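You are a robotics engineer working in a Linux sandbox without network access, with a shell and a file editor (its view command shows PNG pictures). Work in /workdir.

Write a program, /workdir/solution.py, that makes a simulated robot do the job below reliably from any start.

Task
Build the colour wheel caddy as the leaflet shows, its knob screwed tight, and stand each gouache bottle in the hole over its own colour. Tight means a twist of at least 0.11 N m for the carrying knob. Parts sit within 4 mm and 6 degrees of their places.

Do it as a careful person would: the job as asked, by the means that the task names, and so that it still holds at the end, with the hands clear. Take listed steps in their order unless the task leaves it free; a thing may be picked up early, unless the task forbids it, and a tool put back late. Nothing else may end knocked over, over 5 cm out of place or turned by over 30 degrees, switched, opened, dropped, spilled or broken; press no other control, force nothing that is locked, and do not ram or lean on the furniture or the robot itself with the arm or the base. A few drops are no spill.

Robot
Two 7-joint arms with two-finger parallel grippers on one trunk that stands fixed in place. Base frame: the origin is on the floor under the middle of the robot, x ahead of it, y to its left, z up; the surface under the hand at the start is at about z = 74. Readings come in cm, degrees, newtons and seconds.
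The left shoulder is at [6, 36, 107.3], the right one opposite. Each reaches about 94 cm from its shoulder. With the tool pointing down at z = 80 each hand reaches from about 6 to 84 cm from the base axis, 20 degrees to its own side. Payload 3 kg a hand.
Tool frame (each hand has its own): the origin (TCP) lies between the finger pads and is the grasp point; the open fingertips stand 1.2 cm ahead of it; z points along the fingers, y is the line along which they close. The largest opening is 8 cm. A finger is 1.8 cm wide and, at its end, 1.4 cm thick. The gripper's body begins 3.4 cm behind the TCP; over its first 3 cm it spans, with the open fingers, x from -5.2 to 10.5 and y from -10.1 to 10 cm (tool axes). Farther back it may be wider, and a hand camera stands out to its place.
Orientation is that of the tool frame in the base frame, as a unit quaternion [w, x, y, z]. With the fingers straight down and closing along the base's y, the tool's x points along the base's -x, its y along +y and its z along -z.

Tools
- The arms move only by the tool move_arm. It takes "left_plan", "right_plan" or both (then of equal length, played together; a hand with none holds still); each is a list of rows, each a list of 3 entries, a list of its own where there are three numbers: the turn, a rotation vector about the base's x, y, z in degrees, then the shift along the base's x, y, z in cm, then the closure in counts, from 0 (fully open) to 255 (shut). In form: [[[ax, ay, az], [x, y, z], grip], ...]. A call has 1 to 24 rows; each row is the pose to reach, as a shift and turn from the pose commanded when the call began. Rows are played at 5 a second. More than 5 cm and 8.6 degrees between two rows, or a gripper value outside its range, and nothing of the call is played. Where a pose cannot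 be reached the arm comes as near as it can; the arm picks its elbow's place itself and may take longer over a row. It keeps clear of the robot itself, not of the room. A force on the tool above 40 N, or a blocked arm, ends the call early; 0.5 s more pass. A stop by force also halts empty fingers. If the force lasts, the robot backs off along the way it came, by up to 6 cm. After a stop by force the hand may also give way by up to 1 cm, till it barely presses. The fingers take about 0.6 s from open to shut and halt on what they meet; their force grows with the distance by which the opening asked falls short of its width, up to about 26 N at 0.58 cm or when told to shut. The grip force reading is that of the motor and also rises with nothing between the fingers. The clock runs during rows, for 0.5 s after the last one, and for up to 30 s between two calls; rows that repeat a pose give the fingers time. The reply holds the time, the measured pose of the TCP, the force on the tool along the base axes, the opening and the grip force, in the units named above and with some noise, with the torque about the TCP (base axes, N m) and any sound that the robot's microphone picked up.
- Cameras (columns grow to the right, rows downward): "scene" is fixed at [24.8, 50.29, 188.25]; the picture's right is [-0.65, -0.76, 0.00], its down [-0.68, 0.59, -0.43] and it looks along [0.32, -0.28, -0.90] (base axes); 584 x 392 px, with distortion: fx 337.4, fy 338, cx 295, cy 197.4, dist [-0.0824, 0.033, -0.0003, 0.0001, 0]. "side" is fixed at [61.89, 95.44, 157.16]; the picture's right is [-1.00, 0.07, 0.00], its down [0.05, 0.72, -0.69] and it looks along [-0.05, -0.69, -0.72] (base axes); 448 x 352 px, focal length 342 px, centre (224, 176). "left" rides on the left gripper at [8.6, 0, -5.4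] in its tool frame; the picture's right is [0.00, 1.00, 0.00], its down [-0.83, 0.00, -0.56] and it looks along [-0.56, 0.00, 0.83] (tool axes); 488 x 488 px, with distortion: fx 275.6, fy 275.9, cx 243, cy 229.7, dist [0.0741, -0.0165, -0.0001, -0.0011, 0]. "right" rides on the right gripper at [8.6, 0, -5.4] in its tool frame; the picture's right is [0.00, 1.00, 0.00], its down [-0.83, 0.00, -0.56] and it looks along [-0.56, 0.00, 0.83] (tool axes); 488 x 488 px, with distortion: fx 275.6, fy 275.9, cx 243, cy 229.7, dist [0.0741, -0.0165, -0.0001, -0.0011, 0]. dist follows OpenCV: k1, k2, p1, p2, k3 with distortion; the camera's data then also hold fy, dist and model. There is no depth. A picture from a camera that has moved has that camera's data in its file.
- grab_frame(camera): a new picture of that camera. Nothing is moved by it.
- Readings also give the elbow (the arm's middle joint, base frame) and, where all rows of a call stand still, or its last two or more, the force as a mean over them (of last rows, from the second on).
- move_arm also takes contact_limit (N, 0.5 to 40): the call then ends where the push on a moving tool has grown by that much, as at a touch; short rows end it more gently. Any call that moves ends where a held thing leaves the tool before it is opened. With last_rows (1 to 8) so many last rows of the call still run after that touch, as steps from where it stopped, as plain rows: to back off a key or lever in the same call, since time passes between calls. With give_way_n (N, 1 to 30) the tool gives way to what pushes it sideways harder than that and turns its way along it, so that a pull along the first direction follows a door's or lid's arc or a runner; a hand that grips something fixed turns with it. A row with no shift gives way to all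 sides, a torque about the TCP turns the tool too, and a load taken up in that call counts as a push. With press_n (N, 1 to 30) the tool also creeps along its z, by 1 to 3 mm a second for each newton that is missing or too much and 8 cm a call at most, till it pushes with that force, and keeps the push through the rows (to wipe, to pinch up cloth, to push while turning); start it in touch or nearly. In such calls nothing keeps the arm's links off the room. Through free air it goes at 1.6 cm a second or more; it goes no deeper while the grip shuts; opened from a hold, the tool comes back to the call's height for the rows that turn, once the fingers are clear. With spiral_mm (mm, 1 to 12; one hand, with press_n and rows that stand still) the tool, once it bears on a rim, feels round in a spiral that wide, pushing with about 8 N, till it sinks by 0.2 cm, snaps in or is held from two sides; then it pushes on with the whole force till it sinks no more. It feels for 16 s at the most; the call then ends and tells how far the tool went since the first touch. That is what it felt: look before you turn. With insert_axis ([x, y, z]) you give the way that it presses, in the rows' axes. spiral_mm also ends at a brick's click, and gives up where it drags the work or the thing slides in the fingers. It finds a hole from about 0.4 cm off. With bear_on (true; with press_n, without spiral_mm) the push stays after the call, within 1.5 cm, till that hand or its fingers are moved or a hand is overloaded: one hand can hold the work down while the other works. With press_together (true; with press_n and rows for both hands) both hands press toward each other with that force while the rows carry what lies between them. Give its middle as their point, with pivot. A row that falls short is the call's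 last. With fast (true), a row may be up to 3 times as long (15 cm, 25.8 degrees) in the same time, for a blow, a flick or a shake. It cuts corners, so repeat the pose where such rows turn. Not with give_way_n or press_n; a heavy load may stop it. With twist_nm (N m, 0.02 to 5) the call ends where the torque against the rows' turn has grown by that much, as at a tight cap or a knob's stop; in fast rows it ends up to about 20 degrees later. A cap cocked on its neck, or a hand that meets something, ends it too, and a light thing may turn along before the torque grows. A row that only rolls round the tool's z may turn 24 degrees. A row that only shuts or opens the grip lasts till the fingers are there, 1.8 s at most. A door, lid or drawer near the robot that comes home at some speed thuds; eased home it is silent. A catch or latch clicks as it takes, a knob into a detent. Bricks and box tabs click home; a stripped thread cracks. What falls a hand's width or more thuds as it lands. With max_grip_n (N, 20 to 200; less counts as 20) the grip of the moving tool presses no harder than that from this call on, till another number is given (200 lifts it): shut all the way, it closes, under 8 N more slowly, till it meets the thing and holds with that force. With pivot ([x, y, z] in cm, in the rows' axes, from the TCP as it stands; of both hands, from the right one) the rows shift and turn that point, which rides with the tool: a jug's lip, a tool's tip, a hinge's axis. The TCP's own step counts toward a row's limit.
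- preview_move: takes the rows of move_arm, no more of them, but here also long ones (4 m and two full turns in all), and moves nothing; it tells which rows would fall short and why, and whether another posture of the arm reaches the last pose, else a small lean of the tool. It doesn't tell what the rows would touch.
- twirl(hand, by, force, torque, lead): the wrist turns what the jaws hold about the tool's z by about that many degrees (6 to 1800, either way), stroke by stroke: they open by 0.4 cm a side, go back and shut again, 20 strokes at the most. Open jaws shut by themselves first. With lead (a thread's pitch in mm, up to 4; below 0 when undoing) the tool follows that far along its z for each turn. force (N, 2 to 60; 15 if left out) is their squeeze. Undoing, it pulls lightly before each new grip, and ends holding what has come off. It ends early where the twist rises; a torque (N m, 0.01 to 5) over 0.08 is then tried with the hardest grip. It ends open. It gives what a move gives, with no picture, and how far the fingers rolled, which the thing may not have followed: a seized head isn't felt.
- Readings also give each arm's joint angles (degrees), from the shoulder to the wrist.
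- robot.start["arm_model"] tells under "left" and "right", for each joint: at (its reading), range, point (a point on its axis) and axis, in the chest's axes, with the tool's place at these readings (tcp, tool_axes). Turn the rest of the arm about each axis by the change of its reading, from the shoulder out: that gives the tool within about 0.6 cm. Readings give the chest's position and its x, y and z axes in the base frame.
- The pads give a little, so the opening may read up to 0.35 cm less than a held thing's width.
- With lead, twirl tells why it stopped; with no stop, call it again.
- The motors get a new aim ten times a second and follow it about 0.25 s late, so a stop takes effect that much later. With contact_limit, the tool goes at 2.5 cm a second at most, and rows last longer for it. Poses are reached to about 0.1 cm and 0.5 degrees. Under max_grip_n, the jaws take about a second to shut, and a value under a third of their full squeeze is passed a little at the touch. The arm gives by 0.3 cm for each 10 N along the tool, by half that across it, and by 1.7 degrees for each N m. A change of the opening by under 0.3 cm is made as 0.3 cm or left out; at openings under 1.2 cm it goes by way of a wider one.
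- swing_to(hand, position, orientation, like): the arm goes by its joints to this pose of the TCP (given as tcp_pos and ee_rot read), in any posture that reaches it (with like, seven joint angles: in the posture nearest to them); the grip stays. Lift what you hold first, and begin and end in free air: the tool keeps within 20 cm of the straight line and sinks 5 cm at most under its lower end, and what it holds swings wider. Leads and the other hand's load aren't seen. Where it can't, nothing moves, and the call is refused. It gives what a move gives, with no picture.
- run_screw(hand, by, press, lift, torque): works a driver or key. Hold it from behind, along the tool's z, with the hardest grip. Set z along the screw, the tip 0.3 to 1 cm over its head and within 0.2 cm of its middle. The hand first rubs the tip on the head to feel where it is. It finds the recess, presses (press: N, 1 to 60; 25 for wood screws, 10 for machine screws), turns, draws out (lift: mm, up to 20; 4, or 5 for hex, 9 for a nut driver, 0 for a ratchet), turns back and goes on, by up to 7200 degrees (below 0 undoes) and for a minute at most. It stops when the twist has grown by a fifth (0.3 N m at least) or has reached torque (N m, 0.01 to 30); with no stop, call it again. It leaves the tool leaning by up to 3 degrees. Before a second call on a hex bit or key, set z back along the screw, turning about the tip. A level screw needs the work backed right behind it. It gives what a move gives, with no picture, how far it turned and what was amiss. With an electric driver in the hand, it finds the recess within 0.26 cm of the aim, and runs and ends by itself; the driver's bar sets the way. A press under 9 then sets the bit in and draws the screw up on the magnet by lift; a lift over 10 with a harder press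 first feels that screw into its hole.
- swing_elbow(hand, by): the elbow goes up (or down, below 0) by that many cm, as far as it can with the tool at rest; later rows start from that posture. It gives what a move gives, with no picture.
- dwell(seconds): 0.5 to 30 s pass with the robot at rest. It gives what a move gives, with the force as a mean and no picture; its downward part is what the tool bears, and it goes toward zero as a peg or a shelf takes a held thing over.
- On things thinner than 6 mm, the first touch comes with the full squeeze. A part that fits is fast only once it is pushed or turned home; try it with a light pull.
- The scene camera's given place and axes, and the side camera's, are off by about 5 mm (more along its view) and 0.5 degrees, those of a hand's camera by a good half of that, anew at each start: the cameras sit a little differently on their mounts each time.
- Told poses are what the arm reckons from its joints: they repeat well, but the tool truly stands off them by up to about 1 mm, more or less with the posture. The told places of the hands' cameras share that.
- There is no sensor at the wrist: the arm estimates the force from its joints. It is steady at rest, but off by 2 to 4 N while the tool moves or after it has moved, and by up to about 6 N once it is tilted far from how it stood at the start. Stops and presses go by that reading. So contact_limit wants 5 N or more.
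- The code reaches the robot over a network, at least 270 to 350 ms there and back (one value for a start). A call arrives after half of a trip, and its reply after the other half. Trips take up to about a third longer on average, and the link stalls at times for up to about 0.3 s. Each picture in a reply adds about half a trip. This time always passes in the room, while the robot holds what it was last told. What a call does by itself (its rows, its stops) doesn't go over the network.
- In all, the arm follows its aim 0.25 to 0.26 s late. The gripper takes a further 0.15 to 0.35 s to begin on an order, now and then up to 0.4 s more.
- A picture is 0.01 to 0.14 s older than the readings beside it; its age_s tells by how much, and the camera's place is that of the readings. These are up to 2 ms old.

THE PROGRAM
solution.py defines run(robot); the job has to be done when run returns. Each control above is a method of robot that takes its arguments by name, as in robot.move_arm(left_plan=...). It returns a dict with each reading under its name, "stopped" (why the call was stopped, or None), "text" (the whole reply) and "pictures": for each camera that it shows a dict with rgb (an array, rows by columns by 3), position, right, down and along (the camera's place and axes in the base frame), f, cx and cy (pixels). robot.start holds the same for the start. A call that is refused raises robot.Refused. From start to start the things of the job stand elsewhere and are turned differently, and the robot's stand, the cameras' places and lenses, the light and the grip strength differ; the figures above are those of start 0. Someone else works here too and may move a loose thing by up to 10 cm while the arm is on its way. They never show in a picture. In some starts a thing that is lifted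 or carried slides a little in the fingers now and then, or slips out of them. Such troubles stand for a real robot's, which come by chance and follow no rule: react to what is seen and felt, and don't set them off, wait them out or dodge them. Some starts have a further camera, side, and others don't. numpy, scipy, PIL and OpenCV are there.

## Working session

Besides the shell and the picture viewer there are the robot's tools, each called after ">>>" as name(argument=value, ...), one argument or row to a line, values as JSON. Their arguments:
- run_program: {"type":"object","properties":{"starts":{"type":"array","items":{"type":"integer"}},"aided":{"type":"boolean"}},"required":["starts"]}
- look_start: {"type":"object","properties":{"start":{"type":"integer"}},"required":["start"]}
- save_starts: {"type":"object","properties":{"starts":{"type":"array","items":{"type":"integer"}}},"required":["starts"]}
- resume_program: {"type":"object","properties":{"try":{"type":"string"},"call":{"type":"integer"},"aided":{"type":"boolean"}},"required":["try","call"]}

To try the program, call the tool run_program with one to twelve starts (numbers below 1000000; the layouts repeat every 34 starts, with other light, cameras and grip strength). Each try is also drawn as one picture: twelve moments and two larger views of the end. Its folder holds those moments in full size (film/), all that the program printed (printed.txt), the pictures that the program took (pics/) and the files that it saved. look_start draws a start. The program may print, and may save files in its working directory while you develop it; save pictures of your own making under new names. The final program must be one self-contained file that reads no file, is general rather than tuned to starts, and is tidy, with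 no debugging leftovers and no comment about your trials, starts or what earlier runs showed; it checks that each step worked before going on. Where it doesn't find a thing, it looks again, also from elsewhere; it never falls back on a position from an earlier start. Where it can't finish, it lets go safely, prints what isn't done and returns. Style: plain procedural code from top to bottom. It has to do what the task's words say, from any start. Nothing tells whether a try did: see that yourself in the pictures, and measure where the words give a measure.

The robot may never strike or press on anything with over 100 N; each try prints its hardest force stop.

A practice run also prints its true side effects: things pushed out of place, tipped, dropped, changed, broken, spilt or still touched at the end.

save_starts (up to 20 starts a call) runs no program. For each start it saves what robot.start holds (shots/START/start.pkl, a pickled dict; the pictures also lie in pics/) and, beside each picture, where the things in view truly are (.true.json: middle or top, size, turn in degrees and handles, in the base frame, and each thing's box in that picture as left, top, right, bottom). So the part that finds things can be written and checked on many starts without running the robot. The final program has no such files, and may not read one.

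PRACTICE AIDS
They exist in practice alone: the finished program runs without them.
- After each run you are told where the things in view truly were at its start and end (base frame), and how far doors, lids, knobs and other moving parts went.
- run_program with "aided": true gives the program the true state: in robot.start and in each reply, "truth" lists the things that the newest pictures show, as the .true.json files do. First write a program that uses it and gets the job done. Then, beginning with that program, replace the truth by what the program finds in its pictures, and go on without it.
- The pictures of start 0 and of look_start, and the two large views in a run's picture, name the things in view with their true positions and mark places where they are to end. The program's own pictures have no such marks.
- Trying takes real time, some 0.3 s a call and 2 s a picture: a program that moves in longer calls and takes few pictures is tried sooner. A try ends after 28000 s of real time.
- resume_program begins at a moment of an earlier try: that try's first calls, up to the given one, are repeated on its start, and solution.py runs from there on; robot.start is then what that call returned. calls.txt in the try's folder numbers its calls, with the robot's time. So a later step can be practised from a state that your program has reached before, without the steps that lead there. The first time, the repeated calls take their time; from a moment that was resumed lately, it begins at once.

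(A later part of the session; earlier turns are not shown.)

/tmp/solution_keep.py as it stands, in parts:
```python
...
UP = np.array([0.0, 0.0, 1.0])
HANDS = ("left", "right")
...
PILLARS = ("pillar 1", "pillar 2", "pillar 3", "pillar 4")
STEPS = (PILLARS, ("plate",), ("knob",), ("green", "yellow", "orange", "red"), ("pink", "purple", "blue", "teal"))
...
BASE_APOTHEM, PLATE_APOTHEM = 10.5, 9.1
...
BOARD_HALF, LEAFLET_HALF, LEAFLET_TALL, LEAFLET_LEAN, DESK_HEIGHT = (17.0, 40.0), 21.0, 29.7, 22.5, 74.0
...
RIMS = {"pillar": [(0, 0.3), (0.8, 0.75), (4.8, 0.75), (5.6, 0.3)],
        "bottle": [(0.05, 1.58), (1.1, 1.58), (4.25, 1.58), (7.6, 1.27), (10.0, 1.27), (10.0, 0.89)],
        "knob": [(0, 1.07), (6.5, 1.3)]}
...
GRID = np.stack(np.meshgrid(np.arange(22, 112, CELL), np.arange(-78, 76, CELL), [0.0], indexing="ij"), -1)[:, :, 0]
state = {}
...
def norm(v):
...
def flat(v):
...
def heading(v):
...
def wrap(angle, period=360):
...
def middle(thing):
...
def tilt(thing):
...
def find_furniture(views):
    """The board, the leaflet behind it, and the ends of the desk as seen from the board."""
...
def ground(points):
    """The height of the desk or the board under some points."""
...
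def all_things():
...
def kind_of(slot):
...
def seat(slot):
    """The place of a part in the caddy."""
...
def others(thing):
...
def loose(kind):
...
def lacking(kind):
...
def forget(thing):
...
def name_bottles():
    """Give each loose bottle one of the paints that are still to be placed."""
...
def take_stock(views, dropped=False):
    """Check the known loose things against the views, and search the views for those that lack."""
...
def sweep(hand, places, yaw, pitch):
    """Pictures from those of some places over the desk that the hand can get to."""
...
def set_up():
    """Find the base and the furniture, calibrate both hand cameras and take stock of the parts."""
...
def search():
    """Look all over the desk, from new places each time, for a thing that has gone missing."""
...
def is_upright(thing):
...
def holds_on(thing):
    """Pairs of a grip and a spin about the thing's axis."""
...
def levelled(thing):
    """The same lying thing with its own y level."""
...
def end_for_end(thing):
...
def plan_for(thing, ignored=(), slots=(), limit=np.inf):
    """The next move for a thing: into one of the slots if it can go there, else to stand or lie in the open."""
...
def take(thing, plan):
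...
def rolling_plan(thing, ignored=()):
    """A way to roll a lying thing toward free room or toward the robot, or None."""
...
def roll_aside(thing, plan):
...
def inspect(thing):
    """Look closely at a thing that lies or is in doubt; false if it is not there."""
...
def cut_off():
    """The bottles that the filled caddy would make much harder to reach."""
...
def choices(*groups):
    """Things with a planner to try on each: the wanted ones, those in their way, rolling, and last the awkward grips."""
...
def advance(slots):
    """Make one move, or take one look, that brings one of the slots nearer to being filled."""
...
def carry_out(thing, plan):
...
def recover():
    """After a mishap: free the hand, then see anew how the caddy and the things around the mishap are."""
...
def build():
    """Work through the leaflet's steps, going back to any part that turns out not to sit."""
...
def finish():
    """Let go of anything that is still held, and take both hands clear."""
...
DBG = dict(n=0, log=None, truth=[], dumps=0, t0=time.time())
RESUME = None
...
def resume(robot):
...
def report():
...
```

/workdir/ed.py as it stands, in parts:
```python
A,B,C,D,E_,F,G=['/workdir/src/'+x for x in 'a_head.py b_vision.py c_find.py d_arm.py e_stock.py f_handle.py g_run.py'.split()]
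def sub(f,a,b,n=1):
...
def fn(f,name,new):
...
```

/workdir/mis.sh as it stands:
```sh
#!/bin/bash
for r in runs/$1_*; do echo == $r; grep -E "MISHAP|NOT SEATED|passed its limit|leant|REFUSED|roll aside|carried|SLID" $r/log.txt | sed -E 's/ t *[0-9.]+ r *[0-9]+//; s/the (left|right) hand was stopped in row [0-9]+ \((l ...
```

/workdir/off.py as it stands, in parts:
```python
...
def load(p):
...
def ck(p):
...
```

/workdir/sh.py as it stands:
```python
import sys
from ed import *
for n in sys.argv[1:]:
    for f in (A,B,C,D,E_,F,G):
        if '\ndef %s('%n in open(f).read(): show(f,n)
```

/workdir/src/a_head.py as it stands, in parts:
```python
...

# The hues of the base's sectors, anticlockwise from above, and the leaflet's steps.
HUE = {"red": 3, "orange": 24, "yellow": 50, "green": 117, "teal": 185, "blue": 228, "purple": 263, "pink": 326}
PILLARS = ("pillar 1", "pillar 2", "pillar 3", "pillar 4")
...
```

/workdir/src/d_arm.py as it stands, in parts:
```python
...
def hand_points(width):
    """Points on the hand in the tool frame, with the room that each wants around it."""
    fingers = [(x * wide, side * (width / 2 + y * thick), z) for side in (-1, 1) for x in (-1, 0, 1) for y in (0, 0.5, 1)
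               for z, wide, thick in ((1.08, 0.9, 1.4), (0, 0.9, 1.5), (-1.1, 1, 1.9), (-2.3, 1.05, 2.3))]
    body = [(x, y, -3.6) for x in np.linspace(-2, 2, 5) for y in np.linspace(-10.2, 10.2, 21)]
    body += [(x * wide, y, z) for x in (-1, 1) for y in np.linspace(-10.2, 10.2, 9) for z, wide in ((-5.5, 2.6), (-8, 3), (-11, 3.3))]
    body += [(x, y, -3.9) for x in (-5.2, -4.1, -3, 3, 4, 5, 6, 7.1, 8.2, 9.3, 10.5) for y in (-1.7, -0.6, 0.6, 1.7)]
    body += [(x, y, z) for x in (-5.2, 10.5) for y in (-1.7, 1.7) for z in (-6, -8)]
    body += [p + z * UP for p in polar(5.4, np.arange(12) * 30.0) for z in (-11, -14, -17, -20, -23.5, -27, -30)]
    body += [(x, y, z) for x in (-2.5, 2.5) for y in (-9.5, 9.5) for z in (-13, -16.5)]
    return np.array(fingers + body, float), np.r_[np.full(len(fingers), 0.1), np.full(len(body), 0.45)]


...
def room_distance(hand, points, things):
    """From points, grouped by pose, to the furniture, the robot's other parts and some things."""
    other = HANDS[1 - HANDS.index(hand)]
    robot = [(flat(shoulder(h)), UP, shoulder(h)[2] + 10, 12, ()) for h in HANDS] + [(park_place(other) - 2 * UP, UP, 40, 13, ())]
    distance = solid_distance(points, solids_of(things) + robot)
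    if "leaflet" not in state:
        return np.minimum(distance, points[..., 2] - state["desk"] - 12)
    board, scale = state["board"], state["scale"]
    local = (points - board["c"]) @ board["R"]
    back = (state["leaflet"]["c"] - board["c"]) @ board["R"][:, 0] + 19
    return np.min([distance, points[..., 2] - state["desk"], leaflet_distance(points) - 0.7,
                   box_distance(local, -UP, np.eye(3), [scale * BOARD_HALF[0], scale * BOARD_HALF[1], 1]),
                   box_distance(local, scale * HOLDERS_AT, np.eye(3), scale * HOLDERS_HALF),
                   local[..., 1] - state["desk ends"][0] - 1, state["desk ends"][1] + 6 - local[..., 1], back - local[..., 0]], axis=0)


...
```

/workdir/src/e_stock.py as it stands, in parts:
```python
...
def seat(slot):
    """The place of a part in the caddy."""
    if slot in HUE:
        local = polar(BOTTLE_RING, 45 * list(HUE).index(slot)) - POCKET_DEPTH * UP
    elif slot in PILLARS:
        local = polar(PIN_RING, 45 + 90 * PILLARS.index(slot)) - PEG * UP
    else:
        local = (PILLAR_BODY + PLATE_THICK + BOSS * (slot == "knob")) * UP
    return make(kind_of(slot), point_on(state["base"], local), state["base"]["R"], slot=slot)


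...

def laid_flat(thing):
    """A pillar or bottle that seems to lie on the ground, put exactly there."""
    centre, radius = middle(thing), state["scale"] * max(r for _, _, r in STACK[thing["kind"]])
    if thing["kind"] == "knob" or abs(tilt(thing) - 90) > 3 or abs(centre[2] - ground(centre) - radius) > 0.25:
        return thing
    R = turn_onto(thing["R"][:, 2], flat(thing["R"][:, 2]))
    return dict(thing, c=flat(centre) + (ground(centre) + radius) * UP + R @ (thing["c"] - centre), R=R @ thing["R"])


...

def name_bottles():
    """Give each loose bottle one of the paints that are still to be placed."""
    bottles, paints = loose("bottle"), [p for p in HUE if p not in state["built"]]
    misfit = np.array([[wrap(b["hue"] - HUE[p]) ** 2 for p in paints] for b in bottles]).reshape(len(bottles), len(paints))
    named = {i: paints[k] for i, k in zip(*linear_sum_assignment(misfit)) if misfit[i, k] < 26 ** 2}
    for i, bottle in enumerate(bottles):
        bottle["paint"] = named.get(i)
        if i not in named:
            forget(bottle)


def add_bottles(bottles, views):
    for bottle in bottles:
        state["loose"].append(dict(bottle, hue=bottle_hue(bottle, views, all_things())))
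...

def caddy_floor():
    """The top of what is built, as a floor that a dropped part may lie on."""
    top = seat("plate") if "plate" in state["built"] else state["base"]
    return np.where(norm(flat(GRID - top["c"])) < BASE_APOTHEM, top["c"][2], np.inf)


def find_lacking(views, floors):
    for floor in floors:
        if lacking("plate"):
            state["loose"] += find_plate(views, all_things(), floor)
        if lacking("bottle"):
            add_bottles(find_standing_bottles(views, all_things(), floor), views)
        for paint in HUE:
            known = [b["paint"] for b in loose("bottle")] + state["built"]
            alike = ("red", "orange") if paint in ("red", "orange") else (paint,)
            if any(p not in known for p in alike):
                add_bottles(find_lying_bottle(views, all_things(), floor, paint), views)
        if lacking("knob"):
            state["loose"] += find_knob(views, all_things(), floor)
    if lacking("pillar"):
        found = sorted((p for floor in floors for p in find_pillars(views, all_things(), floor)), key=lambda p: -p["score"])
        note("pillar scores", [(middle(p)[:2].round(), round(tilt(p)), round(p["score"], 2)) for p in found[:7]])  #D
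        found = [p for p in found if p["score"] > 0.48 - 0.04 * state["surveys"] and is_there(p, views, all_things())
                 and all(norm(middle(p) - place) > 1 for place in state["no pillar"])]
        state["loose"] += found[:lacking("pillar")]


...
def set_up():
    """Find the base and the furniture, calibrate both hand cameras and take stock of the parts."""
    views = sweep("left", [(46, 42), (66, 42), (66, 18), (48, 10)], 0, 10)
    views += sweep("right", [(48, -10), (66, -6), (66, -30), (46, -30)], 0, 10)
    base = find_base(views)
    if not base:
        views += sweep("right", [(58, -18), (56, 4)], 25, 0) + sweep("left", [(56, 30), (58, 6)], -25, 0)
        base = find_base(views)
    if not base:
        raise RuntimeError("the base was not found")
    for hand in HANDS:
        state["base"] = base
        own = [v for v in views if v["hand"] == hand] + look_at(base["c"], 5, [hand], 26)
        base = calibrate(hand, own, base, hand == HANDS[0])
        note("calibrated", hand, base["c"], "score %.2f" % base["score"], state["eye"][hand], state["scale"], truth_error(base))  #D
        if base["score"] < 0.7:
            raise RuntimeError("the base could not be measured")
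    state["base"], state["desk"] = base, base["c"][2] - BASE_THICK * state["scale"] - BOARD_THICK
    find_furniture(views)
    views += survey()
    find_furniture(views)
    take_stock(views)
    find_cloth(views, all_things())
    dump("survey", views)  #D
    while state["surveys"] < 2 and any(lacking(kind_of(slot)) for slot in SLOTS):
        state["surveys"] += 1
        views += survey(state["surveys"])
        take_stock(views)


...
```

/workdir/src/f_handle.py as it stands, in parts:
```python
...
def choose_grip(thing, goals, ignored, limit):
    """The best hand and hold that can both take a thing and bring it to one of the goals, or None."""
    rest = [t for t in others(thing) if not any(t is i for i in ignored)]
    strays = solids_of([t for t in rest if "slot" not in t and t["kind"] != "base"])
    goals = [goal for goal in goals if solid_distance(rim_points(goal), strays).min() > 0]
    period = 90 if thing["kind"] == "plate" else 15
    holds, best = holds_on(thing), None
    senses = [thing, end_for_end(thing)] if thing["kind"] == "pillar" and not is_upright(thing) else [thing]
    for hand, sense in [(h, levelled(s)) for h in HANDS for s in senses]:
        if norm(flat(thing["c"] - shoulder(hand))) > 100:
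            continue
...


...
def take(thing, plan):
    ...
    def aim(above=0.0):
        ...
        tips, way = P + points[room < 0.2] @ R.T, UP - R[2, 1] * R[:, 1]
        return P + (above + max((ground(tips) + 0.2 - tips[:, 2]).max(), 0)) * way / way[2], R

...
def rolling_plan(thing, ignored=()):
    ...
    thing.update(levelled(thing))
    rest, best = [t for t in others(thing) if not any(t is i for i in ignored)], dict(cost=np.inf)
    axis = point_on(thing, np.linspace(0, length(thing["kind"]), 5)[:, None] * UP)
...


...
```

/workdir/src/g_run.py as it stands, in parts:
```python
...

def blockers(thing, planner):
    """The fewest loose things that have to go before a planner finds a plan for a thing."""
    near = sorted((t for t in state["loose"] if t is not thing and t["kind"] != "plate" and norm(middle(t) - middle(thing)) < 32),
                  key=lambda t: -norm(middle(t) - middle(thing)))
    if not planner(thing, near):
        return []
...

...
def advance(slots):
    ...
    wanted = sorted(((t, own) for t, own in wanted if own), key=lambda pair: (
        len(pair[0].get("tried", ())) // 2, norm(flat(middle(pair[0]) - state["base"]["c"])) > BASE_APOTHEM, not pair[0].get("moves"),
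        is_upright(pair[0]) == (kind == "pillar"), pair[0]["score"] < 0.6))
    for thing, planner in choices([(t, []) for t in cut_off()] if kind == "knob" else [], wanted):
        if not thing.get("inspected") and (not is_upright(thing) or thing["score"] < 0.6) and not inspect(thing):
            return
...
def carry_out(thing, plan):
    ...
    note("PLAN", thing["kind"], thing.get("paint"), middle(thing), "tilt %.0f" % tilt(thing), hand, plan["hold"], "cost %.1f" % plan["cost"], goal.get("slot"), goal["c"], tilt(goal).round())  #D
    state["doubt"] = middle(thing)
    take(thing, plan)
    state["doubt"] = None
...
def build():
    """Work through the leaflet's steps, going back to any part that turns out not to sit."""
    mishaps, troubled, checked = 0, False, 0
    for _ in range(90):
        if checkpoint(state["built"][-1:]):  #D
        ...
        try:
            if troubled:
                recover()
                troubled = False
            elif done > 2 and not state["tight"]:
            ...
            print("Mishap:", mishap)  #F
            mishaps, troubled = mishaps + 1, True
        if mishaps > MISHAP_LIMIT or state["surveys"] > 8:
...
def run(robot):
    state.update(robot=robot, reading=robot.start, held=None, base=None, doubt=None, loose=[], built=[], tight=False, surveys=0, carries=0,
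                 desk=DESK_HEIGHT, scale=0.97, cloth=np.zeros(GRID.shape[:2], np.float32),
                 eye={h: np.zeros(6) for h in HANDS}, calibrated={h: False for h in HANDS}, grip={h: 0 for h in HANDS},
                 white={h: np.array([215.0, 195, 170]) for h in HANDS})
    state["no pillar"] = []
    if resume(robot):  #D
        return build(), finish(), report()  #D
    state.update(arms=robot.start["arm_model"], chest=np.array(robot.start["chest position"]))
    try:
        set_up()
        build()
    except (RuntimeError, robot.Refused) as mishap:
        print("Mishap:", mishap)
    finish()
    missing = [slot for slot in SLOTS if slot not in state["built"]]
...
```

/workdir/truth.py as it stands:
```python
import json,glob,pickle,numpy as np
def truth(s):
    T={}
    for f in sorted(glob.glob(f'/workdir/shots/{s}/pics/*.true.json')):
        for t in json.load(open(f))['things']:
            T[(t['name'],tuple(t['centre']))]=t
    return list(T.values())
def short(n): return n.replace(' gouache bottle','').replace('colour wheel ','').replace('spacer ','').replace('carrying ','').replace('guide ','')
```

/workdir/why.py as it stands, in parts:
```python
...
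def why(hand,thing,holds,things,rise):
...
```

View /workdir/v/m.png

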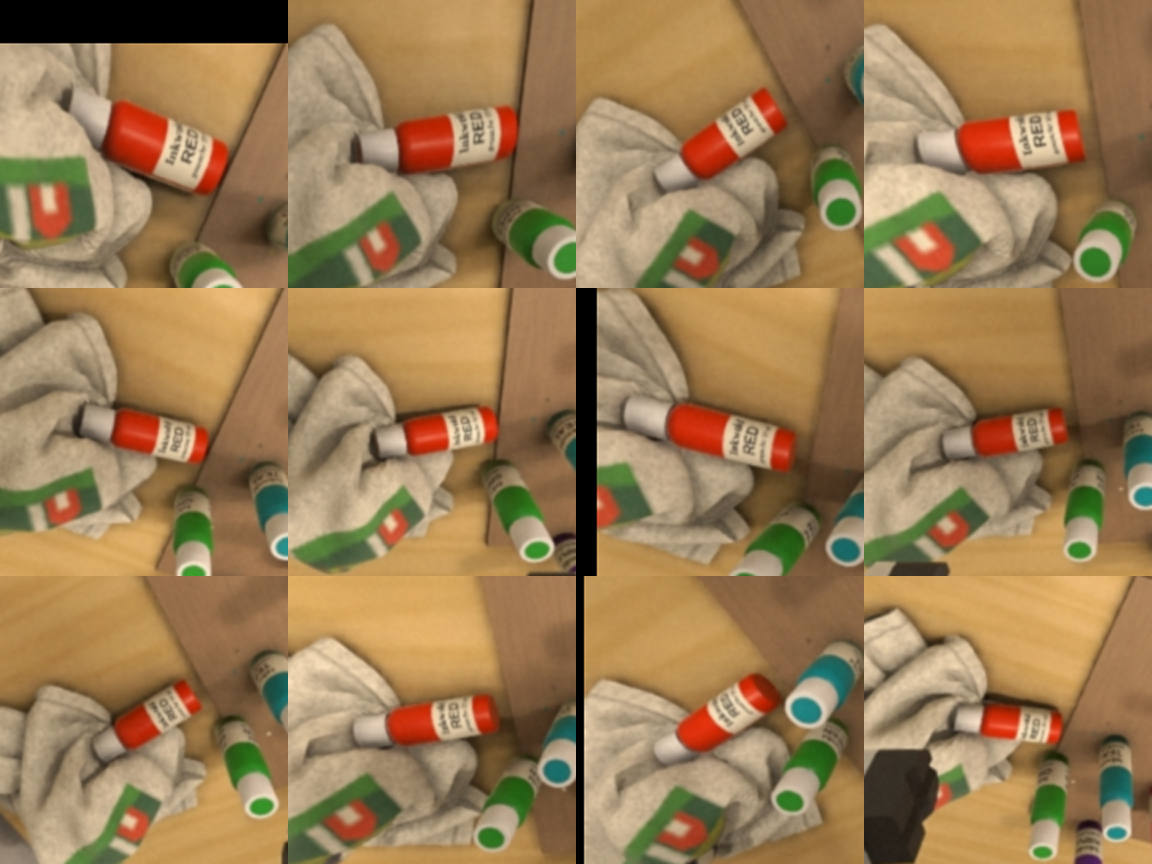

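```bash
cd /workdir && cat ed.py && cat > e.py <<'EOF'
from ed import *
sub(A,'''# The hues of the base's sectors, anticlockwise from above, and the leaflet's steps.
HUE = {"red": 3, "orange": 24, "yellow": 50, "green": 117, "teal": 185, "blue": 228, "purple": 263, "pink": 326}''',
'''# The paints' hues, in the order of the base's sectors (anticlockwise from above), and the leaflet's steps.
HUE = {"red": 6, "orange": 23, "yellow": 47, "green": 113, "teal": 184, "blue": 230, "purple": 266, "pink": 332}''')
fn(E_,'others','''def others(*things):
    return [t for t in all_things() if not any(t is u or t.get("slot", 0) == u.get("slot", 1) for u in things)]
''')
fn(E_,'name_bottles','''def name_bottles():
    """Give each loose bottle one of the paints that are still to be placed; green and teal tell how far all hues are off."""
    bottles, paints = loose("bottle"), [p for p in HUE if p not in state["built"]]
    for bottle in bottles:
        state["tints"].update({p: wrap(bottle["hue"] - HUE[p]) for p in ("green", "teal") if abs(wrap(bottle["hue"] - HUE[p])) < 15})
    tint = 0.4 * sum(state["tints"].values())
    misfit = np.array([[wrap(b["hue"] - tint - HUE[p]) ** 2 for p in paints] for b in bottles]).reshape(len(bottles), len(paints))
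    named = {i: paints[k] for i, k in zip(*linear_sum_assignment(np.minimum(misfit, 30 ** 2))) if misfit[i, k] < 20 ** 2}
    for i, bottle in enumerate(bottles):
        bottle["paint"] = named.get(i)
        if i not in named:
            forget(bottle)
''')
sub(E_,'''        for paint in HUE:
            known = [b["paint"] for b in loose("bottle")] + state["built"]
            alike = ("red", "orange") if paint in ("red", "orange") else (paint,)
            if any(p not in known for p in alike):
''','''        for paint in sorted(HUE, key=lambda p: p not in unseen_paints()):
            if any(abs(wrap(HUE[p] - HUE[paint])) < 40 for p in unseen_paints()):
''')
sub(E_,'''def caddy_floor():''','''def unseen_paints():
    return set(HUE) - {bottle["paint"] for bottle in loose("bottle")} - set(state["built"])


def caddy_floor():''')
sub(E_,'''state["base"]["R"], slot=slot)''','''state["base"]["R"], slot=slot, score=0.8)''')
sub(E_,'''    views = sweep("left", [(46, 42), (66, 42), (66, 18), (48, 10)], 0, 10)
''','''    state.update(base=None, leaflet=None, loose=[], tints={}, desk=DESK_HEIGHT, scale=0.97, eye={h: np.zeros(6) for h in HANDS},
                 calibrated={h: False for h in HANDS}, white={h: np.array([215.0, 195, 170]) for h in HANDS})
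    views = sweep("left", [(46, 42), (66, 42), (66, 18), (48, 10)], 0, 10)
''')
sub(D,'''    if "leaflet" not in state:''','''    if not state["leaflet"]:''')
sub(F,'''    rest = [t for t in others(thing) if not any(t is i for i in ignored)]
''','''    rest = others(thing, *ignored)
''')
sub(F,'''[t for t in others(thing) if not any(t is i for i in ignored)], dict''','''others(thing, *ignored), dict''')
sub(G,'''    """The fewest loose things that have to go before a planner finds a plan for a thing."""
    near = sorted((t for t in state["loose"] if t is not thing and t["kind"] != "plate" and norm(middle(t) - middle(thing)) < 32),
                  key=lambda t: -norm(middle(t) - middle(thing)))
''','''    """The fewest things that have to go before a planner finds a plan for a thing; pillars come out again for what lies between them."""
    free = PILLARS * bool(on_base(thing) and "plate" not in state["built"])
    near = [t for t in others(thing) if t["kind"] in RIMS and ("slot" not in t or t["slot"] in free) and norm(middle(t) - middle(thing)) < 32]
    near.sort(key=lambda t: ("slot" not in t, -norm(middle(t) - middle(thing))))
''')
sub(G,'''def blockers(''','''def on_base(thing):
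    return norm(flat(middle(thing) - state["base"]["c"])) < BASE_APOTHEM


def blockers(''')
sub(G,'''norm(flat(middle(pair[0]) - state["base"]["c"])) > BASE_APOTHEM, not pair[0].get("moves"),
        is_upright(pair[0]) == (kind == "pillar"), pair[0]["score"] < 0.6))
    for thing, planner in choices([(t, []) for t in cut_off()] if kind == "knob" else [], wanted):
''','''not on_base(pair[0]), not pair[0].get("moves"), is_upright(pair[0]) == (kind == "pillar"), pair[0]["score"] < 0.6))
    fallen = [t for t in loose("pillar") if on_base(t)]
    first = [(t, []) for t in cut_off()] if kind == "knob" else [(t, slots * (len(fallen) == 1)) for t, _ in wanted if fallen and on_base(t)]
    for thing, planner in choices(first, wanted):
''')
sub(G,'''    state["doubt"] = middle(thing)
    take(thing, plan)''','''    if "slot" in thing:
        state["built"].remove(thing.pop("slot"))
        state["loose"].append(thing)
    state["doubt"] = middle(thing)
    take(thing, plan)''')
sub(G,'''    mishaps, troubled, checked = 0, False, 0
''','''    mishaps, ready, troubled, checked = 0, False, False, 0
    ready = bool(RESUME)  #D
''')
sub(G,'''            if troubled:
                recover()
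''','''            if not ready:
                set_up()
                ready = True
            elif troubled:
                recover()
''')
sub(G,'''mishaps, troubled = mishaps + 1, True''','''mishaps, troubled = mishaps + (1 if ready else 8), ready''')
sub(G,'''    state.update(robot=robot, reading=robot.start, held=None, base=None, doubt=None, loose=[], built=[], tight=False, surveys=0, carries=0,
                 desk=DESK_HEIGHT, scale=0.97, cloth=np.zeros(GRID.shape[:2], np.float32),
                 eye={h: np.zeros(6) for h in HANDS}, calibrated={h: False for h in HANDS}, grip={h: 0 for h in HANDS},
                 white={h: np.array([215.0, 195, 170]) for h in HANDS})
    state["no pillar"] = []
    if resume(robot):  #D
        return build(), finish(), report()  #D
    state.update(arms=robot.start["arm_model"], chest=np.array(robot.start["chest position"]))
    try:
        set_up()
        build()
    except (RuntimeError, robot.Refused) as mishap:
        print("Mishap:", mishap)
''','''    state.update(robot=robot, reading=robot.start, held=None, doubt=None, built=[], tight=False, surveys=0, carries=0,
                 cloth=np.zeros(GRID.shape[:2], np.float32), grip={h: 0 for h in HANDS})
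    state["no pillar"] = []
    state["tints"] = {}  #D
    if resume(robot):  #D
        return build(), finish(), report()  #D
    state.update(arms=robot.start["arm_model"], chest=np.array(robot.start["chest position"]))
    build()
''')
EOF
python3 e.py && python3 sh.py advance blockers && ls runs/028_start31/c_02* && grep -n '"leaflet"' src/*.py | cut -c1-140
```

```text
A,B,C,D,E_,F,G=['/workdir/src/'+x for x in 'a_head.py b_vision.py c_find.py d_arm.py e_stock.py f_handle.py g_run.py'.split()]
def sub(f,a,b,n=1):
    s=open(f).read(); assert s.count(a)>=1,(f,a); open(f,'w').write(s.replace(a,b) if n==0 else s.replace(a,b,n))
import re
def span(s,name):
    a=s.index('\ndef %s('%name)+1; m=re.search(r'\n\n\n(?=def |# ---)',s[a:]); return a,(a+m.start()+1 if m else len(s.rstrip('\n'))+1)
def fn(f,name,new):
    s=open(f).read(); a,b=span(s,name); new=new.strip('\n')+'\n'
    open(f,'w').write(s[:a]+new+s[b:] if new.strip() else s[:a]+s[b+2:])
def show(f,name):
    s=open(f).read(); a,b=span(s,name); print(s[a:b])
def advance(slots):
    """Make one move, or take one look, that brings one of the slots nearer to being filled."""
    kind = kind_of(slots[0])
    wanted = [(t, [slot for slot in slots if t.get("paint", slot) == slot]) for t in loose(kind)]
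    wanted = sorted(((t, own) for t, own in wanted if own), key=lambda pair: (
        len(pair[0].get("tried", ())) // 2, not on_base(pair[0]), not pair[0].get("moves"), is_upright(pair[0]) == (kind == "pillar"), pair[0]["score"] < 0.6))
    fallen = [t for t in loose("pillar") if on_base(t)]
    first = [(t, []) for t in cut_off()] if kind == "knob" else [(t, slots * (len(fallen) == 1)) for t, _ in wanted if fallen and on_base(t)]
    for thing, planner in choices(first, wanted):
        if not thing.get("inspected") and (not is_upright(thing) or thing["score"] < 0.6) and not inspect(thing):
            return
        plan = planner(thing)
        if plan:
            return carry_out(thing, plan) if "goal" in plan else roll_aside(thing, plan)
    for thing in loose(kind) * (kind == "pillar"):
        state["no pillar"].append(middle(thing))
        forget(thing)
    if not lacking(kind):
        raise RuntimeError(f"there is no way to bring the {kind} to its place")
    search()

def blockers(thing, planner):
    """The fewest things that have to go before a planner finds a plan for a thing; pillars come out again for what lies between them."""
    free = PILLARS * bool(on_base(thing) and "plate" not in state["built"])
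    near = [t for t in others(thing) if t["kind"] in RIMS and ("slot" not in t or t["slot"] in free) and norm(middle(t) - middle(thing)) < 32]
    near.sort(key=lambda t: ("slot" not in t, -norm(middle(t) - middle(thing))))
    if not planner(thing, near):
        return []
    for other in list(near):
        fewer = [t for t in near if t is not other]
        if fewer and planner(thing, fewer):
            near = fewer
    return near

runs/028_start31/c_0216.pkl
runs/028_start31/c_0223.pkl
runs/028_start31/c_0238.pkl
runs/028_start31/c_0266.pkl
runs/028_start31/c_0279.pkl
runs/028_start31/c_0295.pkl
src/a_head.py:42:         "board": [], "leaflet": []}
src/b_vision.py:96:    elif kind == "leaflet":
src/c_find.py:202:    leaflet = make("leaflet", place, R @ turn([0, LEAFLET_LEAN, 0]))
src/c_find.py:203:    state["leaflet"] = fit(leaflet, views, [1, 2, 0], [0, 3, 1], (12, 8, 4, 2))
src/c_find.py:224:    leaflet = state["leaflet"]
src/d_arm.py:86:    if not state["leaflet"]:
src/d_arm.py:90:    back = (state["leaflet"]["c"] - board["c"]) @ board["R"][:, 0] + 19
```

```bash
cd /workdir && python3 lg.py 028_start31 252 322 | cut -c1-200 | grep -v '^ *[0-9]* \(follow bottle\|base\)' | head -70
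```

```text
 266 seated? pillar 2 [-0.03 -0.13 -0. ] tilt 0.4 score 0.26 156 TRUE[spacer e[2.89 -0.66 1.16] tilt 0.4/90]
 266 NOT SEATED pillar 2
 266 seated? pillar 4 [0.05 -0.05 0.89] tilt 2.1 score 0.34 174 TRUE[spacer e[1.47 -0.68 2.05] tilt 2.1/90]
 266 NOT SEATED pillar 4
 266 seated? pillar 3 [0.03 0.01 -0. ] tilt 0.4 score 0.18 156 TRUE[spacer e[-3.2 -0.07 1.16] tilt 0.4/90]
 266 NOT SEATED pillar 3
 266 seated? pillar 1 [-0.03 0.03 -0. ] tilt 0.4 score 0.30 154 TRUE[spacer e[-2.06 3.15 1.16] tilt 0.4/90]
 266 NOT SEATED pillar 1
 266 follow plate None [75.37 39.31 76.05] moved [0.05 0. -0.05] tilt 0.1 score 0.91 TRUE[guide e[0.07 -0.08 -0.06] tilt 0.1/0]
 266 seated? pillar 1 [-0.03 0.03 0.01] tilt 0.5 score 0.30 177 TRUE[spacer e[-2.06 3.14 1.17] tilt 0.5/90]
 266 seated? pillar 2 [-0.03 -0.13 -0. ] tilt 0.4 score 0.26 156 TRUE[spacer e[2.89 -0.66 1.16] tilt 0.4/90]
 266 seated? pillar 3 [0.03 0.01 -0. ] tilt 0.4 score 0.18 156 TRUE[spacer e[-3.2 -0.07 1.16] tilt 0.4/90]
 266 seated? pillar 4 [-0.02 0.05 1.52] tilt 1.1 score 0.30 222 TRUE[spacer e[1.4 -0.58 2.68] tilt 1.1/90]
 266 pillar scores [(([75., 1.]), 91, (0.83)), (([62., 6.]), 90, (0.81)), (([72., 2.]), 91, (0.76)), (([68., 1.]), 90, (0.76)), (([68., 4.]), 0, (0.37)), (([71., 6.]), 90, (0.37)), (([87., 40.]), 90, 
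 266 CHECKPOINT []
 272 follow pillar None [75.36 1.11 78.36] moved [-0.01 0. -0.01] tilt 90.4 score 0.82 TRUE[spacer e[-0.04 -0.09 -0.04] tilt 90.4/90]
 272 follow pillar None [71.98 1.83 78.39] moved [-0.03 -0. 0.01] tilt 90.2 score 0.76 TRUE[spacer e[-0.02 -0.07 -0.01] tilt 90.2/90]
 272 follow pillar None [67.98 0.93 78.39] moved [-0.02 0.01 0.05] tilt 89.9 score 0.75 TRUE[spacer e[-0.02 -0.07 -0.01] tilt 89.9/90]
 272 PLAN pillar None [75.36 1.11 78.36] tilt 90 left ((4.1, -90, (0.5674431324109408), 2.0), (0)) cost 13.6 None [41.27 4. 75.57] 90.0
 275 follow pillar None [75.37 1.07 78.28] moved [0.01 -0.03 -0.07] tilt 89.2 score 0.85 TRUE[spacer e[-0.03 -0.13 -0.12] tilt 89.2/90]
 275 follow pillar None [71.97 1.8 78.29] moved [-0.01 -0.04 -0.1 ] tilt 89.9 score 0.85 TRUE[spacer e[-0.03 -0.1 -0.11] tilt 89.9/90]
 275 follow pillar None [67.97 0.89 78.31] moved [-0.01 -0.03 -0.08] tilt 90.1 score 0.80 TRUE[spacer e[-0.03 -0.11 -0.09] tilt 90.1/90]
 277 follow pillar None [75.36 1.1 78.34] moved [-0.01 0.02 0.05] tilt 89.5 score 0.84 TRUE[spacer e[-0.04 -0.1 -0.06] tilt 89.5/90]
 278 move_arm {'contact_limit': 9} l [75.83, -0.2, 79.69] F [0.3, 0.8, 1.4] w 3.54 STOP stopped in row 7 (left hand): the force on the tool passed its limit at 40 N (the readings are from after the st
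 279 MISHAP the fingers met something by the pillar (stopped in row 7 (left hand): the force on the tool passed its limit at 40 N (the readings are from after the stop); the commanded pose is now the 
 279 CHECKPOINT []
 295 follow pillar None [75.37 1.09 78.39] moved [0.01 -0. 0.05] tilt 90.1 score 0.87 TRUE[spacer e[-0.03 -0.11 -0.01] tilt 90.1/90]
 295 follow pillar None [62.43 6.06 78.39] moved [0.01 -0.02 0.07] tilt 90.2 score 0.80 TRUE[spacer e[0.03 -0.04 -0.01] tilt 90.2/90]
 295 follow pillar None [72.12 2.11 78.41] moved [0.15 0.31 0.12] tilt 89.7 score 0.81 TRUE[spacer e[0.02 -0.09 0.01] tilt 89.7/90]
 295 follow pillar None [68.01 0.92 78.42] moved [0.05 0.02 0.11] tilt 90.0 score 0.74 TRUE[spacer e[0.01 -0.08 0.02] tilt 90.0/90]
 295 seated? pillar 1 [0.09 -0.07 -0.15] tilt 1.8 score 0.26 357 TRUE[spacer e[-2.04 2.73 1.02] tilt 1.8/90]
 295 seated? pillar 2 [-0.06 -0.08 1.65] tilt 1.3 score 0.32 416 TRUE[spacer e[2.86 -0.63 2.81] tilt 1.3/90]
 295 seated? pillar 3 [-0.02 -0.03 -0.01] tilt 0.6 score 0.19 360 TRUE[spacer e[-3.26 -0.13 1.16] tilt 0.6/90]
 295 seated? pillar 4 [0.04 -0.21 0.79] tilt 2.1 score 0.34 397 TRUE[spacer e[1.45 -0.86 1.95] tilt 2.1/90]
 295 CHECKPOINT []
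 295 PLAN pillar None [75.37 1.09 78.39] tilt 90 right ((4.1, 90, (0.5674431324109408), 2.0), (180)) cost 15.5 None [41.27 4. 75.57] 90.0
 300 follow pillar None [75.33 1.19 78.18] moved [-0.04 0.1 -0.21] tilt 90.1 score 0.89 TRUE[spacer e[-0.07 -0.01 -0.22] tilt 90.1/90]
 300 follow pillar None [72.09 2.13 78.32] moved [-0.03 0.02 -0.09] tilt 89.7 score 0.84 TRUE[spacer e[-0.01 -0.07 -0.08] tilt 89.7/90]
 300 follow pillar None [67.97 0.93 78.32] moved [-0.05 0.01 -0.1 ] tilt 90.4 score 0.84 TRUE[spacer e[-0.03 -0.07 -0.08] tilt 90.4/90]
 302 follow pillar None [75.34 1.15 78.25] moved [0.01 -0.04 0.07] tilt 89.6 score 0.84 TRUE[spacer e[-0.06 -0.05 -0.15] tilt 89.6/90]
 303 move_arm {'contact_limit': 9} r [75.79, -0.12, 79.57] F [0.2, -0.3, 2.1] w 3.43 TOUCH7 {'stops so far': '1, the hardest at 40 N'}
 304 MISHAP the fingers met something by the pillar (TOUCH7) at call 304
 304 CHECKPOINT []
 320 follow pillar None [75.41 1.12 78.3 ] moved [0.08 -0.03 0.05] tilt 89.9 score 0.86 TRUE[spacer e[0.01 -0.08 -0.1 ] tilt 89.9/90]
 320 follow pillar None [62.46 6.08 78.3 ] moved [0.03 0.02 -0.09] tilt 90.2 score 0.84 TRUE[spacer e[0.06 -0.02 -0.1 ] tilt 90.2/90]
 320 follow pillar None [72.1 2.15 78.33] moved [0.01 0.02 0.01] tilt 89.8 score 0.83 TRUE[spacer e[-0. -0.05 -0.07] tilt 89.8/90]
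 320 follow pillar None [68.04 0.93 78.34] moved [0.07 -0. 0.02] tilt 89.9 score 0.80 TRUE[spacer e[0.04 -0.07 -0.06] tilt 89.9/90]
 320 seated? pillar 1 [0.1 0.06 0.57] tilt 1.4 score 0.33 394 TRUE[spacer e[-2.01 2.89 1.7 ] tilt 1.4/90]
 320 seated? pillar 2 [0.01 0.06 0.86] tilt 4.3 score 0.38 397 TRUE[spacer e[2.95 -0.46 1.99] tilt 4.3/90]
 320 seated? pillar 3 [-0.22 -0.06 -0. ] tilt 1.0 score 0.26 357 TRUE[spacer e[-3.42 -0.14 1.13] tilt 1.0/90]
 320 seated? pillar 4 [-0.04 -0.15 0.79] tilt 1.8 score 0.32 409 TRUE[spacer e[1.4 -0.77 1.93] tilt 1.8/90]
 320 CHECKPOINT []
```

```bash
cd /workdir && cat > e.py <<'EOF'
from ed import *
sub(D,'((1.08, 0.9, 1.4), (0, 0.9, 1.5),','((1.08, 0.9, 1.4), (0.54, 0.9, 1.4), (0, 0.9, 1.5),')
fn(G,'advance','''def advance(slots):
    """Make one move, or take one look, that brings one of the slots nearer to being filled."""
    kind = kind_of(slots[0])
    things = sorted(loose(kind), key=lambda t: (
        len(t.get("tried", ())) // 2, not on_base(t), not t.get("moves"), is_upright(t) == (kind == "pillar"), t["score"] < 0.6))
    wanted = [(t, [t["paint"]] if kind == "bottle" else slots) for t in things if kind != "bottle" or t["paint"] in slots]
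    early = cut_off() if kind == "knob" else [t for t in things if kind == "pillar" and on_base(t)]
    for thing, planner in choices([(t, slots * (kind == "pillar" and len(early) == 1)) for t in early], wanted):
        if not thing.get("inspected") and (not is_upright(thing) or thing["score"] < 0.6) and not inspect(thing):
            return
        plan = planner(thing)
        if plan:
            return carry_out(thing, plan) if "goal" in plan else roll_aside(thing, plan)
    for thing in loose(kind) * (kind == "pillar"):
        state["no pillar"].append(middle(thing))
        forget(thing)
    if not lacking(kind):
        raise RuntimeError(f"there is no way to bring the {kind} to its place")
    search()
''')
EOF
python3 e.py; grep -E 'PLAN|CHECKPOINT' runs/028_start31/log.txt | sed -E 's/ t *[0-9.]+ r *[0-9]+//; s/ +/ /g' | cut -c1-130 | sed -n 17,50p; python3 build.py 028_start31/c_0266.pkl
```

```text
 295 PLAN pillar None [75.37 1.09 78.39] tilt 90 right ((4.1, 90, (0.5674431324109408), 2.0), (180)) cost 15.5 None [41.27 4. 75.5
 304 CHECKPOINT []
 320 CHECKPOINT []
 326 PLAN pillar None [62.47 6.06 78.31] tilt 90 right ((4.6, -44, (0.8850799928114439), 2.0), (0)) cost 5.9 pillar 4 [69.45 0.38 
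 355 CHECKPOINT ['pillar 4']
 368 PLAN bottle blue [82.83 -5.43 80.33] tilt 0 right ((9.0, 20, 0, 1.8), (165)) cost 5.4 None [44. 4. 74.84] 0.0
 392 CHECKPOINT ['pillar 4']
 392 PLAN roll aside pillar None [75.36 1.1 78.24] {'cost': (-3.8877238541276995), 'hand': 'left', 'P': ([74.62, 0.8 , 79.94]), 's
 401 CHECKPOINT ['pillar 4']
 409 PLAN pillar None [75.89 1.31 78.37] tilt 90 right ((4.6, -65, (0.8466119779771522), 0.9), (0)) cost 17.2 None [43.27 18. 75.5
 436 CHECKPOINT ['pillar 4']
 444 PLAN pillar None [46.03 17.97 75.57] tilt 90 left ((4.6, -44, (0.8850799928114439), 2.0), (0)) cost 9.1 pillar 1 [69.96 5.01 
 474 CHECKPOINT ['pillar 1']
 474 PLAN roll aside pillar None [72.1 2.16 78.33] {'cost': (1.431911502880265), 'hand': 'left', 'P': ([71.73, 2.03, 80.43]), 'shi
 482 CHECKPOINT ['pillar 1']
 490 PLAN pillar None [73.87 2.7 78.29] tilt 85 right ((2.8, -55, (0.8883461329589935), 2.0), (0)) cost 18.3 None [43.27 18. 75.57
 517 CHECKPOINT ['pillar 1']
 525 PLAN pillar None [46.01 18.02 75.57] tilt 90 left ((4.6, -44, (0.8850799928114439), 2.0), (0)) cost 9.5 pillar 2 [65.32 5.58 
 559 CHECKPOINT ['pillar 2']
 590 CHECKPOINT ['pillar 2']
 628 CHECKPOINT ['pillar 2']
 634 CHECKPOINT ['pillar 2']
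 641 CHECKPOINT ['pillar 2']
 680 CHECKPOINT ['pillar 2']
 686 CHECKPOINT ['pillar 2']
 693 CHECKPOINT ['pillar 2']
 699 CHECKPOINT ['pillar 2']
 728 CHECKPOINT ['pillar 2']
 734 CHECKPOINT ['pillar 2']
 741 CHECKPOINT ['pillar 2']
 747 CHECKPOINT ['pillar 2']
 784 CHECKPOINT ['pillar 2']
 790 CHECKPOINT ['pillar 2']
 797 CHECKPOINT ['pillar 2']
2223 lines
```

```bash
cd /workdir && cat > t22.py <<'EOF'
from off import *
import off
def carry_out(thing,plan): print('PLAN',thing['kind'],thing.get('slot'),middle(thing),tilt(thing).round(),plan['hand'],plan['hold'],'%.1f'%plan['cost'],plan['goal'].get('slot'),plan['goal']['c'],tilt(plan['goal']).round())
def roll_aside(thing,plan): print('ROLL',thing['kind'],middle(thing),plan['shift'],plan['cost'])
off.carry_out=carry_out; off.roll_aside=roll_aside; off.inspect=lambda t:True; off.search=lambda:print('search')
for c in sys.argv[1:]:
    ck(c); t0=time.time()
    done=next(k for k,s in enumerate(STEPS) if not set(s)<=set(state['built']))
    advance([s for s in STEPS[done] if s not in state['built']]); print('%.0f s'%(time.time()-t0))
EOF
python3 t22.py 028_start31/c_0266.pkl 028_start31/c_0355.pkl 028_start31/c_0474.pkl 028_start31/c_0559.pkl
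```

```text
PLAN pillar None [62.42  6.08 78.32] 90.0 left ((4.6, 65, np.float64(0.8466119779771522), 2.0), np.int64(180)) 8.5 None [38.   20.   74.84] 0.0
6 s
PLAN pillar pillar 4 [69.4   0.36 79.55] 0.0 right ((4.5, -30, 0, 1.8), np.int64(135)) 5.5 None [38.   20.   74.84] 0.0
34 s
PLAN pillar pillar 4 [69.41  0.37 79.6 ] 0.0 left ((4.5, 20, 0, 1.8), np.int64(285)) 5.7 None [48.   28.   74.84] 0.0
33 s
search
31 s
```

```bash
cd /workdir && cat why.py | head -40; python3 - <<'EOF'
from off import *
for c in ('0559','0628','0634','0641'):
    ck('028_start31/c_%s.pkl'%c); print(c,state['built'],[(middle(t),tilt(t).round(),heading(t['R'][:,2]).round()) for t in loose('pillar')],state['base']['c'],state['no pillar'])
EOF
python3 pm.py 028_start31 120 100 380 360 2 555 559 >/dev/null 2>&1; ls runs/028_start31/pics | wc -l
```

```text
from off import *
import collections
def why(hand,thing,holds,things,rise):
    P,R=tool_poses(thing,holds); out=collections.Counter(); rows=[]
    for k,(g,s) in enumerate(holds):
        if not((R[k,2,2]<-.2)&(abs(R[k,2,1])<.55)): continue
        pts,room=hand_points(grip_width(thing['kind'],g[0])+g[3])
        cl=room_distance(hand,placed(P[k:k+1],R[k:k+1],pts),things)[0]-room
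        rows.append((k,cl.min(),pts[cl.argmin()]))
    ks=[r[0] for r in rows]
    q,re=inverse(hand,P[ks],R[ks]); q2,re2=inverse(hand,P[ks]+rise*UP,R[ks],q)
    li=room_distance(hand,link_points(hand,q),things)-LINK_RADIUS
    res=[]
    for i,(k,c,p) in enumerate(rows):
        out[('hand' if c<0 else '')+(' reach' if not re[i] else ' rise' if not re2[i] else '')+(' link' if li[i].min()<0 and re[i] else '')]+=1
        res.append(dict(hold=holds[k],clear=round(c,2),pt=p,reach=re[i],rise=re2[i],link=round(li[i].min(),2),lk=li[i].argmin(),q=q[i].round(),q2=q2[i].round()))
    print(hand,dict(out)); return res
0559 ['pillar 4', 'pillar 1', 'pillar 2'] [(array([68.02,  0.92, 78.24]), np.float64(90.0), np.float64(66.0))] [67.38  3.01 77.65] []
0628 ['pillar 4', 'pillar 1', 'pillar 2'] [(array([68.68,  2.36, 80.53]), np.float64(0.0), np.float64(0.0))] [67.38  3.01 77.65] [array([68.02,  0.92, 78.24])]
0634 ['pillar 4', 'pillar 1', 'pillar 2'] [(array([61.85, 25.48, 78.32]), np.float64(0.0), np.float64(0.0))] [67.38  3.01 77.65] [array([68.02,  0.92, 78.24]), array([68.61,  2.22, 80.01])]
0641 ['pillar 4', 'pillar 1', 'pillar 2'] [] [67.38  3.01 77.65] [array([68.02,  0.92, 78.24]), array([68.61,  2.22, 80.01]), array([61.85, 25.48, 78.32])]
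610
```

```bash
cd /workdir && python3 - <<'EOF'
from why import *
ck('028_start31/c_0559.pkl'); t=loose('pillar')[0]
print(t.keys(), t.get('tried'), t.get('moves'), t.get('rolls'))
near=[x for x in others(t) if x['kind'] in RIMS and norm(middle(x)-middle(t))<32]
print(len(near))
p=plan_for(t,near,slots=['pillar 3']); print(p and (p['cost'],p['hold']))
for s in (levelled(t),levelled(end_for_end(t))):
  for h in HANDS:
    r=why(h,s,holds_on(s),others(t,*near),8)
    for x in sorted(r,key=lambda x:-x['clear'])[:3]: print(x['hold'],x['clear'],x['pt'],x['reach'],x['rise'],x['link'])
print(rolling_plan(t,near))
EOF
```

```text
dict_keys(['kind', 'c', 'R', 'seen', 'score', 'inspected']) None None None
8
None
left {'hand link': 508, 'hand': 164, 'hand reach': 84}
((4.1, 75, np.float64(0.7635801653954033), 2.0), np.int64(180)) -0.19 [-1.   -1.02 -3.6 ] True True -1.78
((4.1, 75, np.float64(0.7635801653954033), 0.9), np.int64(180)) -0.19 [-1.   -1.02 -3.6 ] True True -1.78
((4.1, -75, np.float64(0.7635801653954033), 2.0), np.int64(0)) -0.19 [ 1.    1.02 -3.6 ] True True -1.78
right {'hand reach': 522, 'hand link': 232, 'hand': 2}
((4.1, 75, np.float64(0.7635801653954033), 2.0), np.int64(180)) -0.19 [-1.   -1.02 -3.6 ] False False -1.78
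((4.1, 75, np.float64(0.7635801653954033), 0.9), np.int64(180)) -0.19 [-1.   -1.02 -3.6 ] False False -1.78
((4.1, -75, np.float64(0.7635801653954033), 2.0), np.int64(0)) -0.19 [ 1.    1.02 -3.6 ] True True -1.78
left {'hand reach': 322, 'hand': 322, 'hand link': 110, 'hand rise link': 2}
((4.1, 55, np.float64(0.8883461329589935), 2.0), np.int64(180)) -0.03 [ 0.9  -1.73  1.08] False False 2.62
((4.1, 55, np.float64(0.8883461329589935), 0.9), np.int64(180)) -0.03 [ 0.9  -1.18  1.08] False False 2.62
((4.1, -48, np.float64(0.892257089649499), 2.0), np.int64(0)) -0.03 [-0.9  -1.73  1.08] True True 2.65
right {'hand': 432, 'hand reach': 196, 'hand link': 86, 'hand rise': 38, 'hand rise link': 4}
((4.1, 55, np.float64(0.8883461329589935), 2.0), np.int64(180)) -0.03 [ 0.9  -1.73  1.08] True True 2.61
((4.1, 55, np.float64(0.8883461329589935), 0.9), np.int64(180)) -0.03 [ 0.9  -1.18  1.08] True True 2.61
((4.1, -48, np.float64(0.892257089649499), 2.0), np.int64(0)) -0.03 [-0.9  -1.73  1.08] True False 2.65
None
```

```bash
cd /workdir && cat > e.py <<'EOF'
from ed import *
fn(E_,'caddy_floor','''def caddy_floor():
    """The top of what is built, as a floor that a dropped part may lie on."""
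    floor = support(GRID + 200 * UP)
    return np.where(floor > ground(GRID), floor, np.inf)
''')
sub(E_,'def laid_flat(thing):','''def support(points):
    """The height of the ground, or of the top of what is built, under some points."""
    top = (seat("plate") if "plate" in state["built"] else state["base"])["c"]
    return np.where((norm(flat(points - top)) < BASE_APOTHEM) & (points[..., 2] > top[2] - 1), top[2], ground(points))


def laid_flat(thing):''')
sub(E_,'seems to lie on the ground, put','seems to lie on a level top, put')
sub(E_,'abs(centre[2] - ground(centre) - radius)','abs(centre[2] - support(centre) - radius)')
sub(E_,'(ground(centre) + radius)','(support(centre) + radius)')
sub(F,'ground(tips)','support(tips)',0)
EOF
python3 e.py; python3 t22.py 028_start31/c_0266.pkl 028_start31/c_0559.pkl; python3 - <<'EOF'
from off import *
ck('028_start31/c_0559.pkl'); t=loose('pillar')[0]; t.update(laid_flat(t)); print(middle(t))
print([b.get('slot') for b in blockers(t,partial(plan_for,slots=['pillar 3'],limit=11))])
p=plan_for(t,slots=['pillar 3']); print(p and p['cost'])
EOF
```

```text
PLAN pillar None [62.42  6.08 78.32] 90.0 left ((4.6, 65, np.float64(0.8466119779771522), 2.0), np.int64(180)) 8.5 None [38.   20.   74.84] 0.0
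6 s
search
35 s
[68.02  0.92 78.38]
['pillar 4']
None
```

```bash
cd /workdir && python3 build.py 028_start31/c_0266.pkl; cat > t23.py <<'EOF'
from off import *
import multiprocessing as mp
def job(f):
    V=load(f[5:]); n0=len(state['loose']); state['loose']=[]; state['tints']={}; state.setdefault('no pillar',[]); t0=time.time()
    find_furniture(V); take_stock(V)
    bad=[]
    for t in state['loose']:
        c=[x for x in DBG['truth'] if t['kind'] in x['name']]; x=min(c,key=lambda x:norm(middle(t)-x['centre']))
        if norm(middle(t)-x['centre'])>1.5 or t['kind']=='bottle' and not x['name'].startswith(t['paint']): bad.append((t['kind'],t.get('paint'),middle(t),round(t['score'],2)))
    print(f[5:18],n0,len(state['loose']),bad,unseen_paints() or '','%.0fs'%(time.time()-t0),flush=True)
fs=sorted(glob.glob(sys.argv[1]))
with mp.Pool(2) as p: p.map(job,fs,1)
EOF
OMP_NUM_THREADS=1 nohup python3 t23.py 'runs/02[3-8]*/d_survey*.pkl' > /tmp/t23.log 2>&1 &
```

```text
2229 lines
```

>>> resume_program(
  try="028_start31",
  call=266,
  aided=true,
)

```text
start 31: the program ran to its end; ended at 2080 s after 794 calls; force stops 0; side effects: none; picture: runs/031_start31/film.png
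truly, at the start (base frame, cm): colour wheel base middle [67.3, 3.7, 80.3], turned -95.0 degrees; spacer pillar middle [56.2, 38.7, 78.3], turned -169.0 degrees; spacer pillar middle [47.2, 24.4, 77.7], turned 44.0 degrees; spacer pillar middle [52.1, 29.5, 75.7], turned -93.0 degrees; spacer pillar middle [52.4, 20.9, 77.7], turned -45.0 degrees; guide plate middle [75.3, 39.4, 76.6], turned -90.0 degrees; red gouache bottle middle [71.6, -29.4, 80.4], turned -89.0 degrees; orange gouache bottle middle [81.3, -11.8, 80.4], turned -110.0 degrees; yellow gouache bottle middle [80.8, -36.1, 80.4], turned 9.0 degrees; green gouache bottle middle [80.6, -28.7, 80.4], turned -126.0 degrees; teal gouache bottle middle [67.7, -20.4, 80.4], turned -47.0 degrees; blue gouache bottle middle [82.8, -5.2, 80.4], turned -103.0 degrees; purple gouache bottle middle [62.3, -33.4, 80.4], turned 3.0 degrees; pink gouache bottle middle [58.2, -40.5, 76.6], turned 170.0 degrees; carrying knob middle [39.8, -11.1, 76.6], turned 122.0 degrees; caddy project board middle [69.2, 3.6, 75.9], turned -95.0 degrees
truly, at the end (base frame, cm): colour wheel base middle [67.5, 3.0, 80.3], turned -93.0 degrees; spacer pillar middle [65.3, 5.4, 79.6], turned -92.0 degrees; spacer pillar middle [70.0, 5.2, 79.7], turned 10.0 degrees; spacer pillar middle [69.7, 0.5, 79.6], turned -129.0 degrees; guide plate middle [67.5, 2.9, 82.7], turned 177.0 degrees; red gouache bottle middle [74.1, 2.6, 81.7], turned -22.0 degrees; orange gouache bottle middle [72.5, 7.4, 81.7], turned 165.0 degrees; yellow gouache bottle middle [67.9, 9.6, 81.7], turned 95.0 degrees; green gouache bottle middle [63.1, 7.9, 81.7], turned -11.0 degrees; teal gouache bottle middle [60.8, 3.3, 81.7], turned -40.0 degrees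; blue gouache bottle middle [62.5, -1.4, 81.7], turned -55.0 degrees; purple gouache bottle middle [67.2, -3.6, 81.7], turned 135.0 degrees; pink gouache bottle middle [71.9, -2.0, 81.7], turned 62.0 degrees; carrying knob middle [67.5, 3.0, 86.9], turned 85.0 degrees
built 14 calls 1060 real 1981
```

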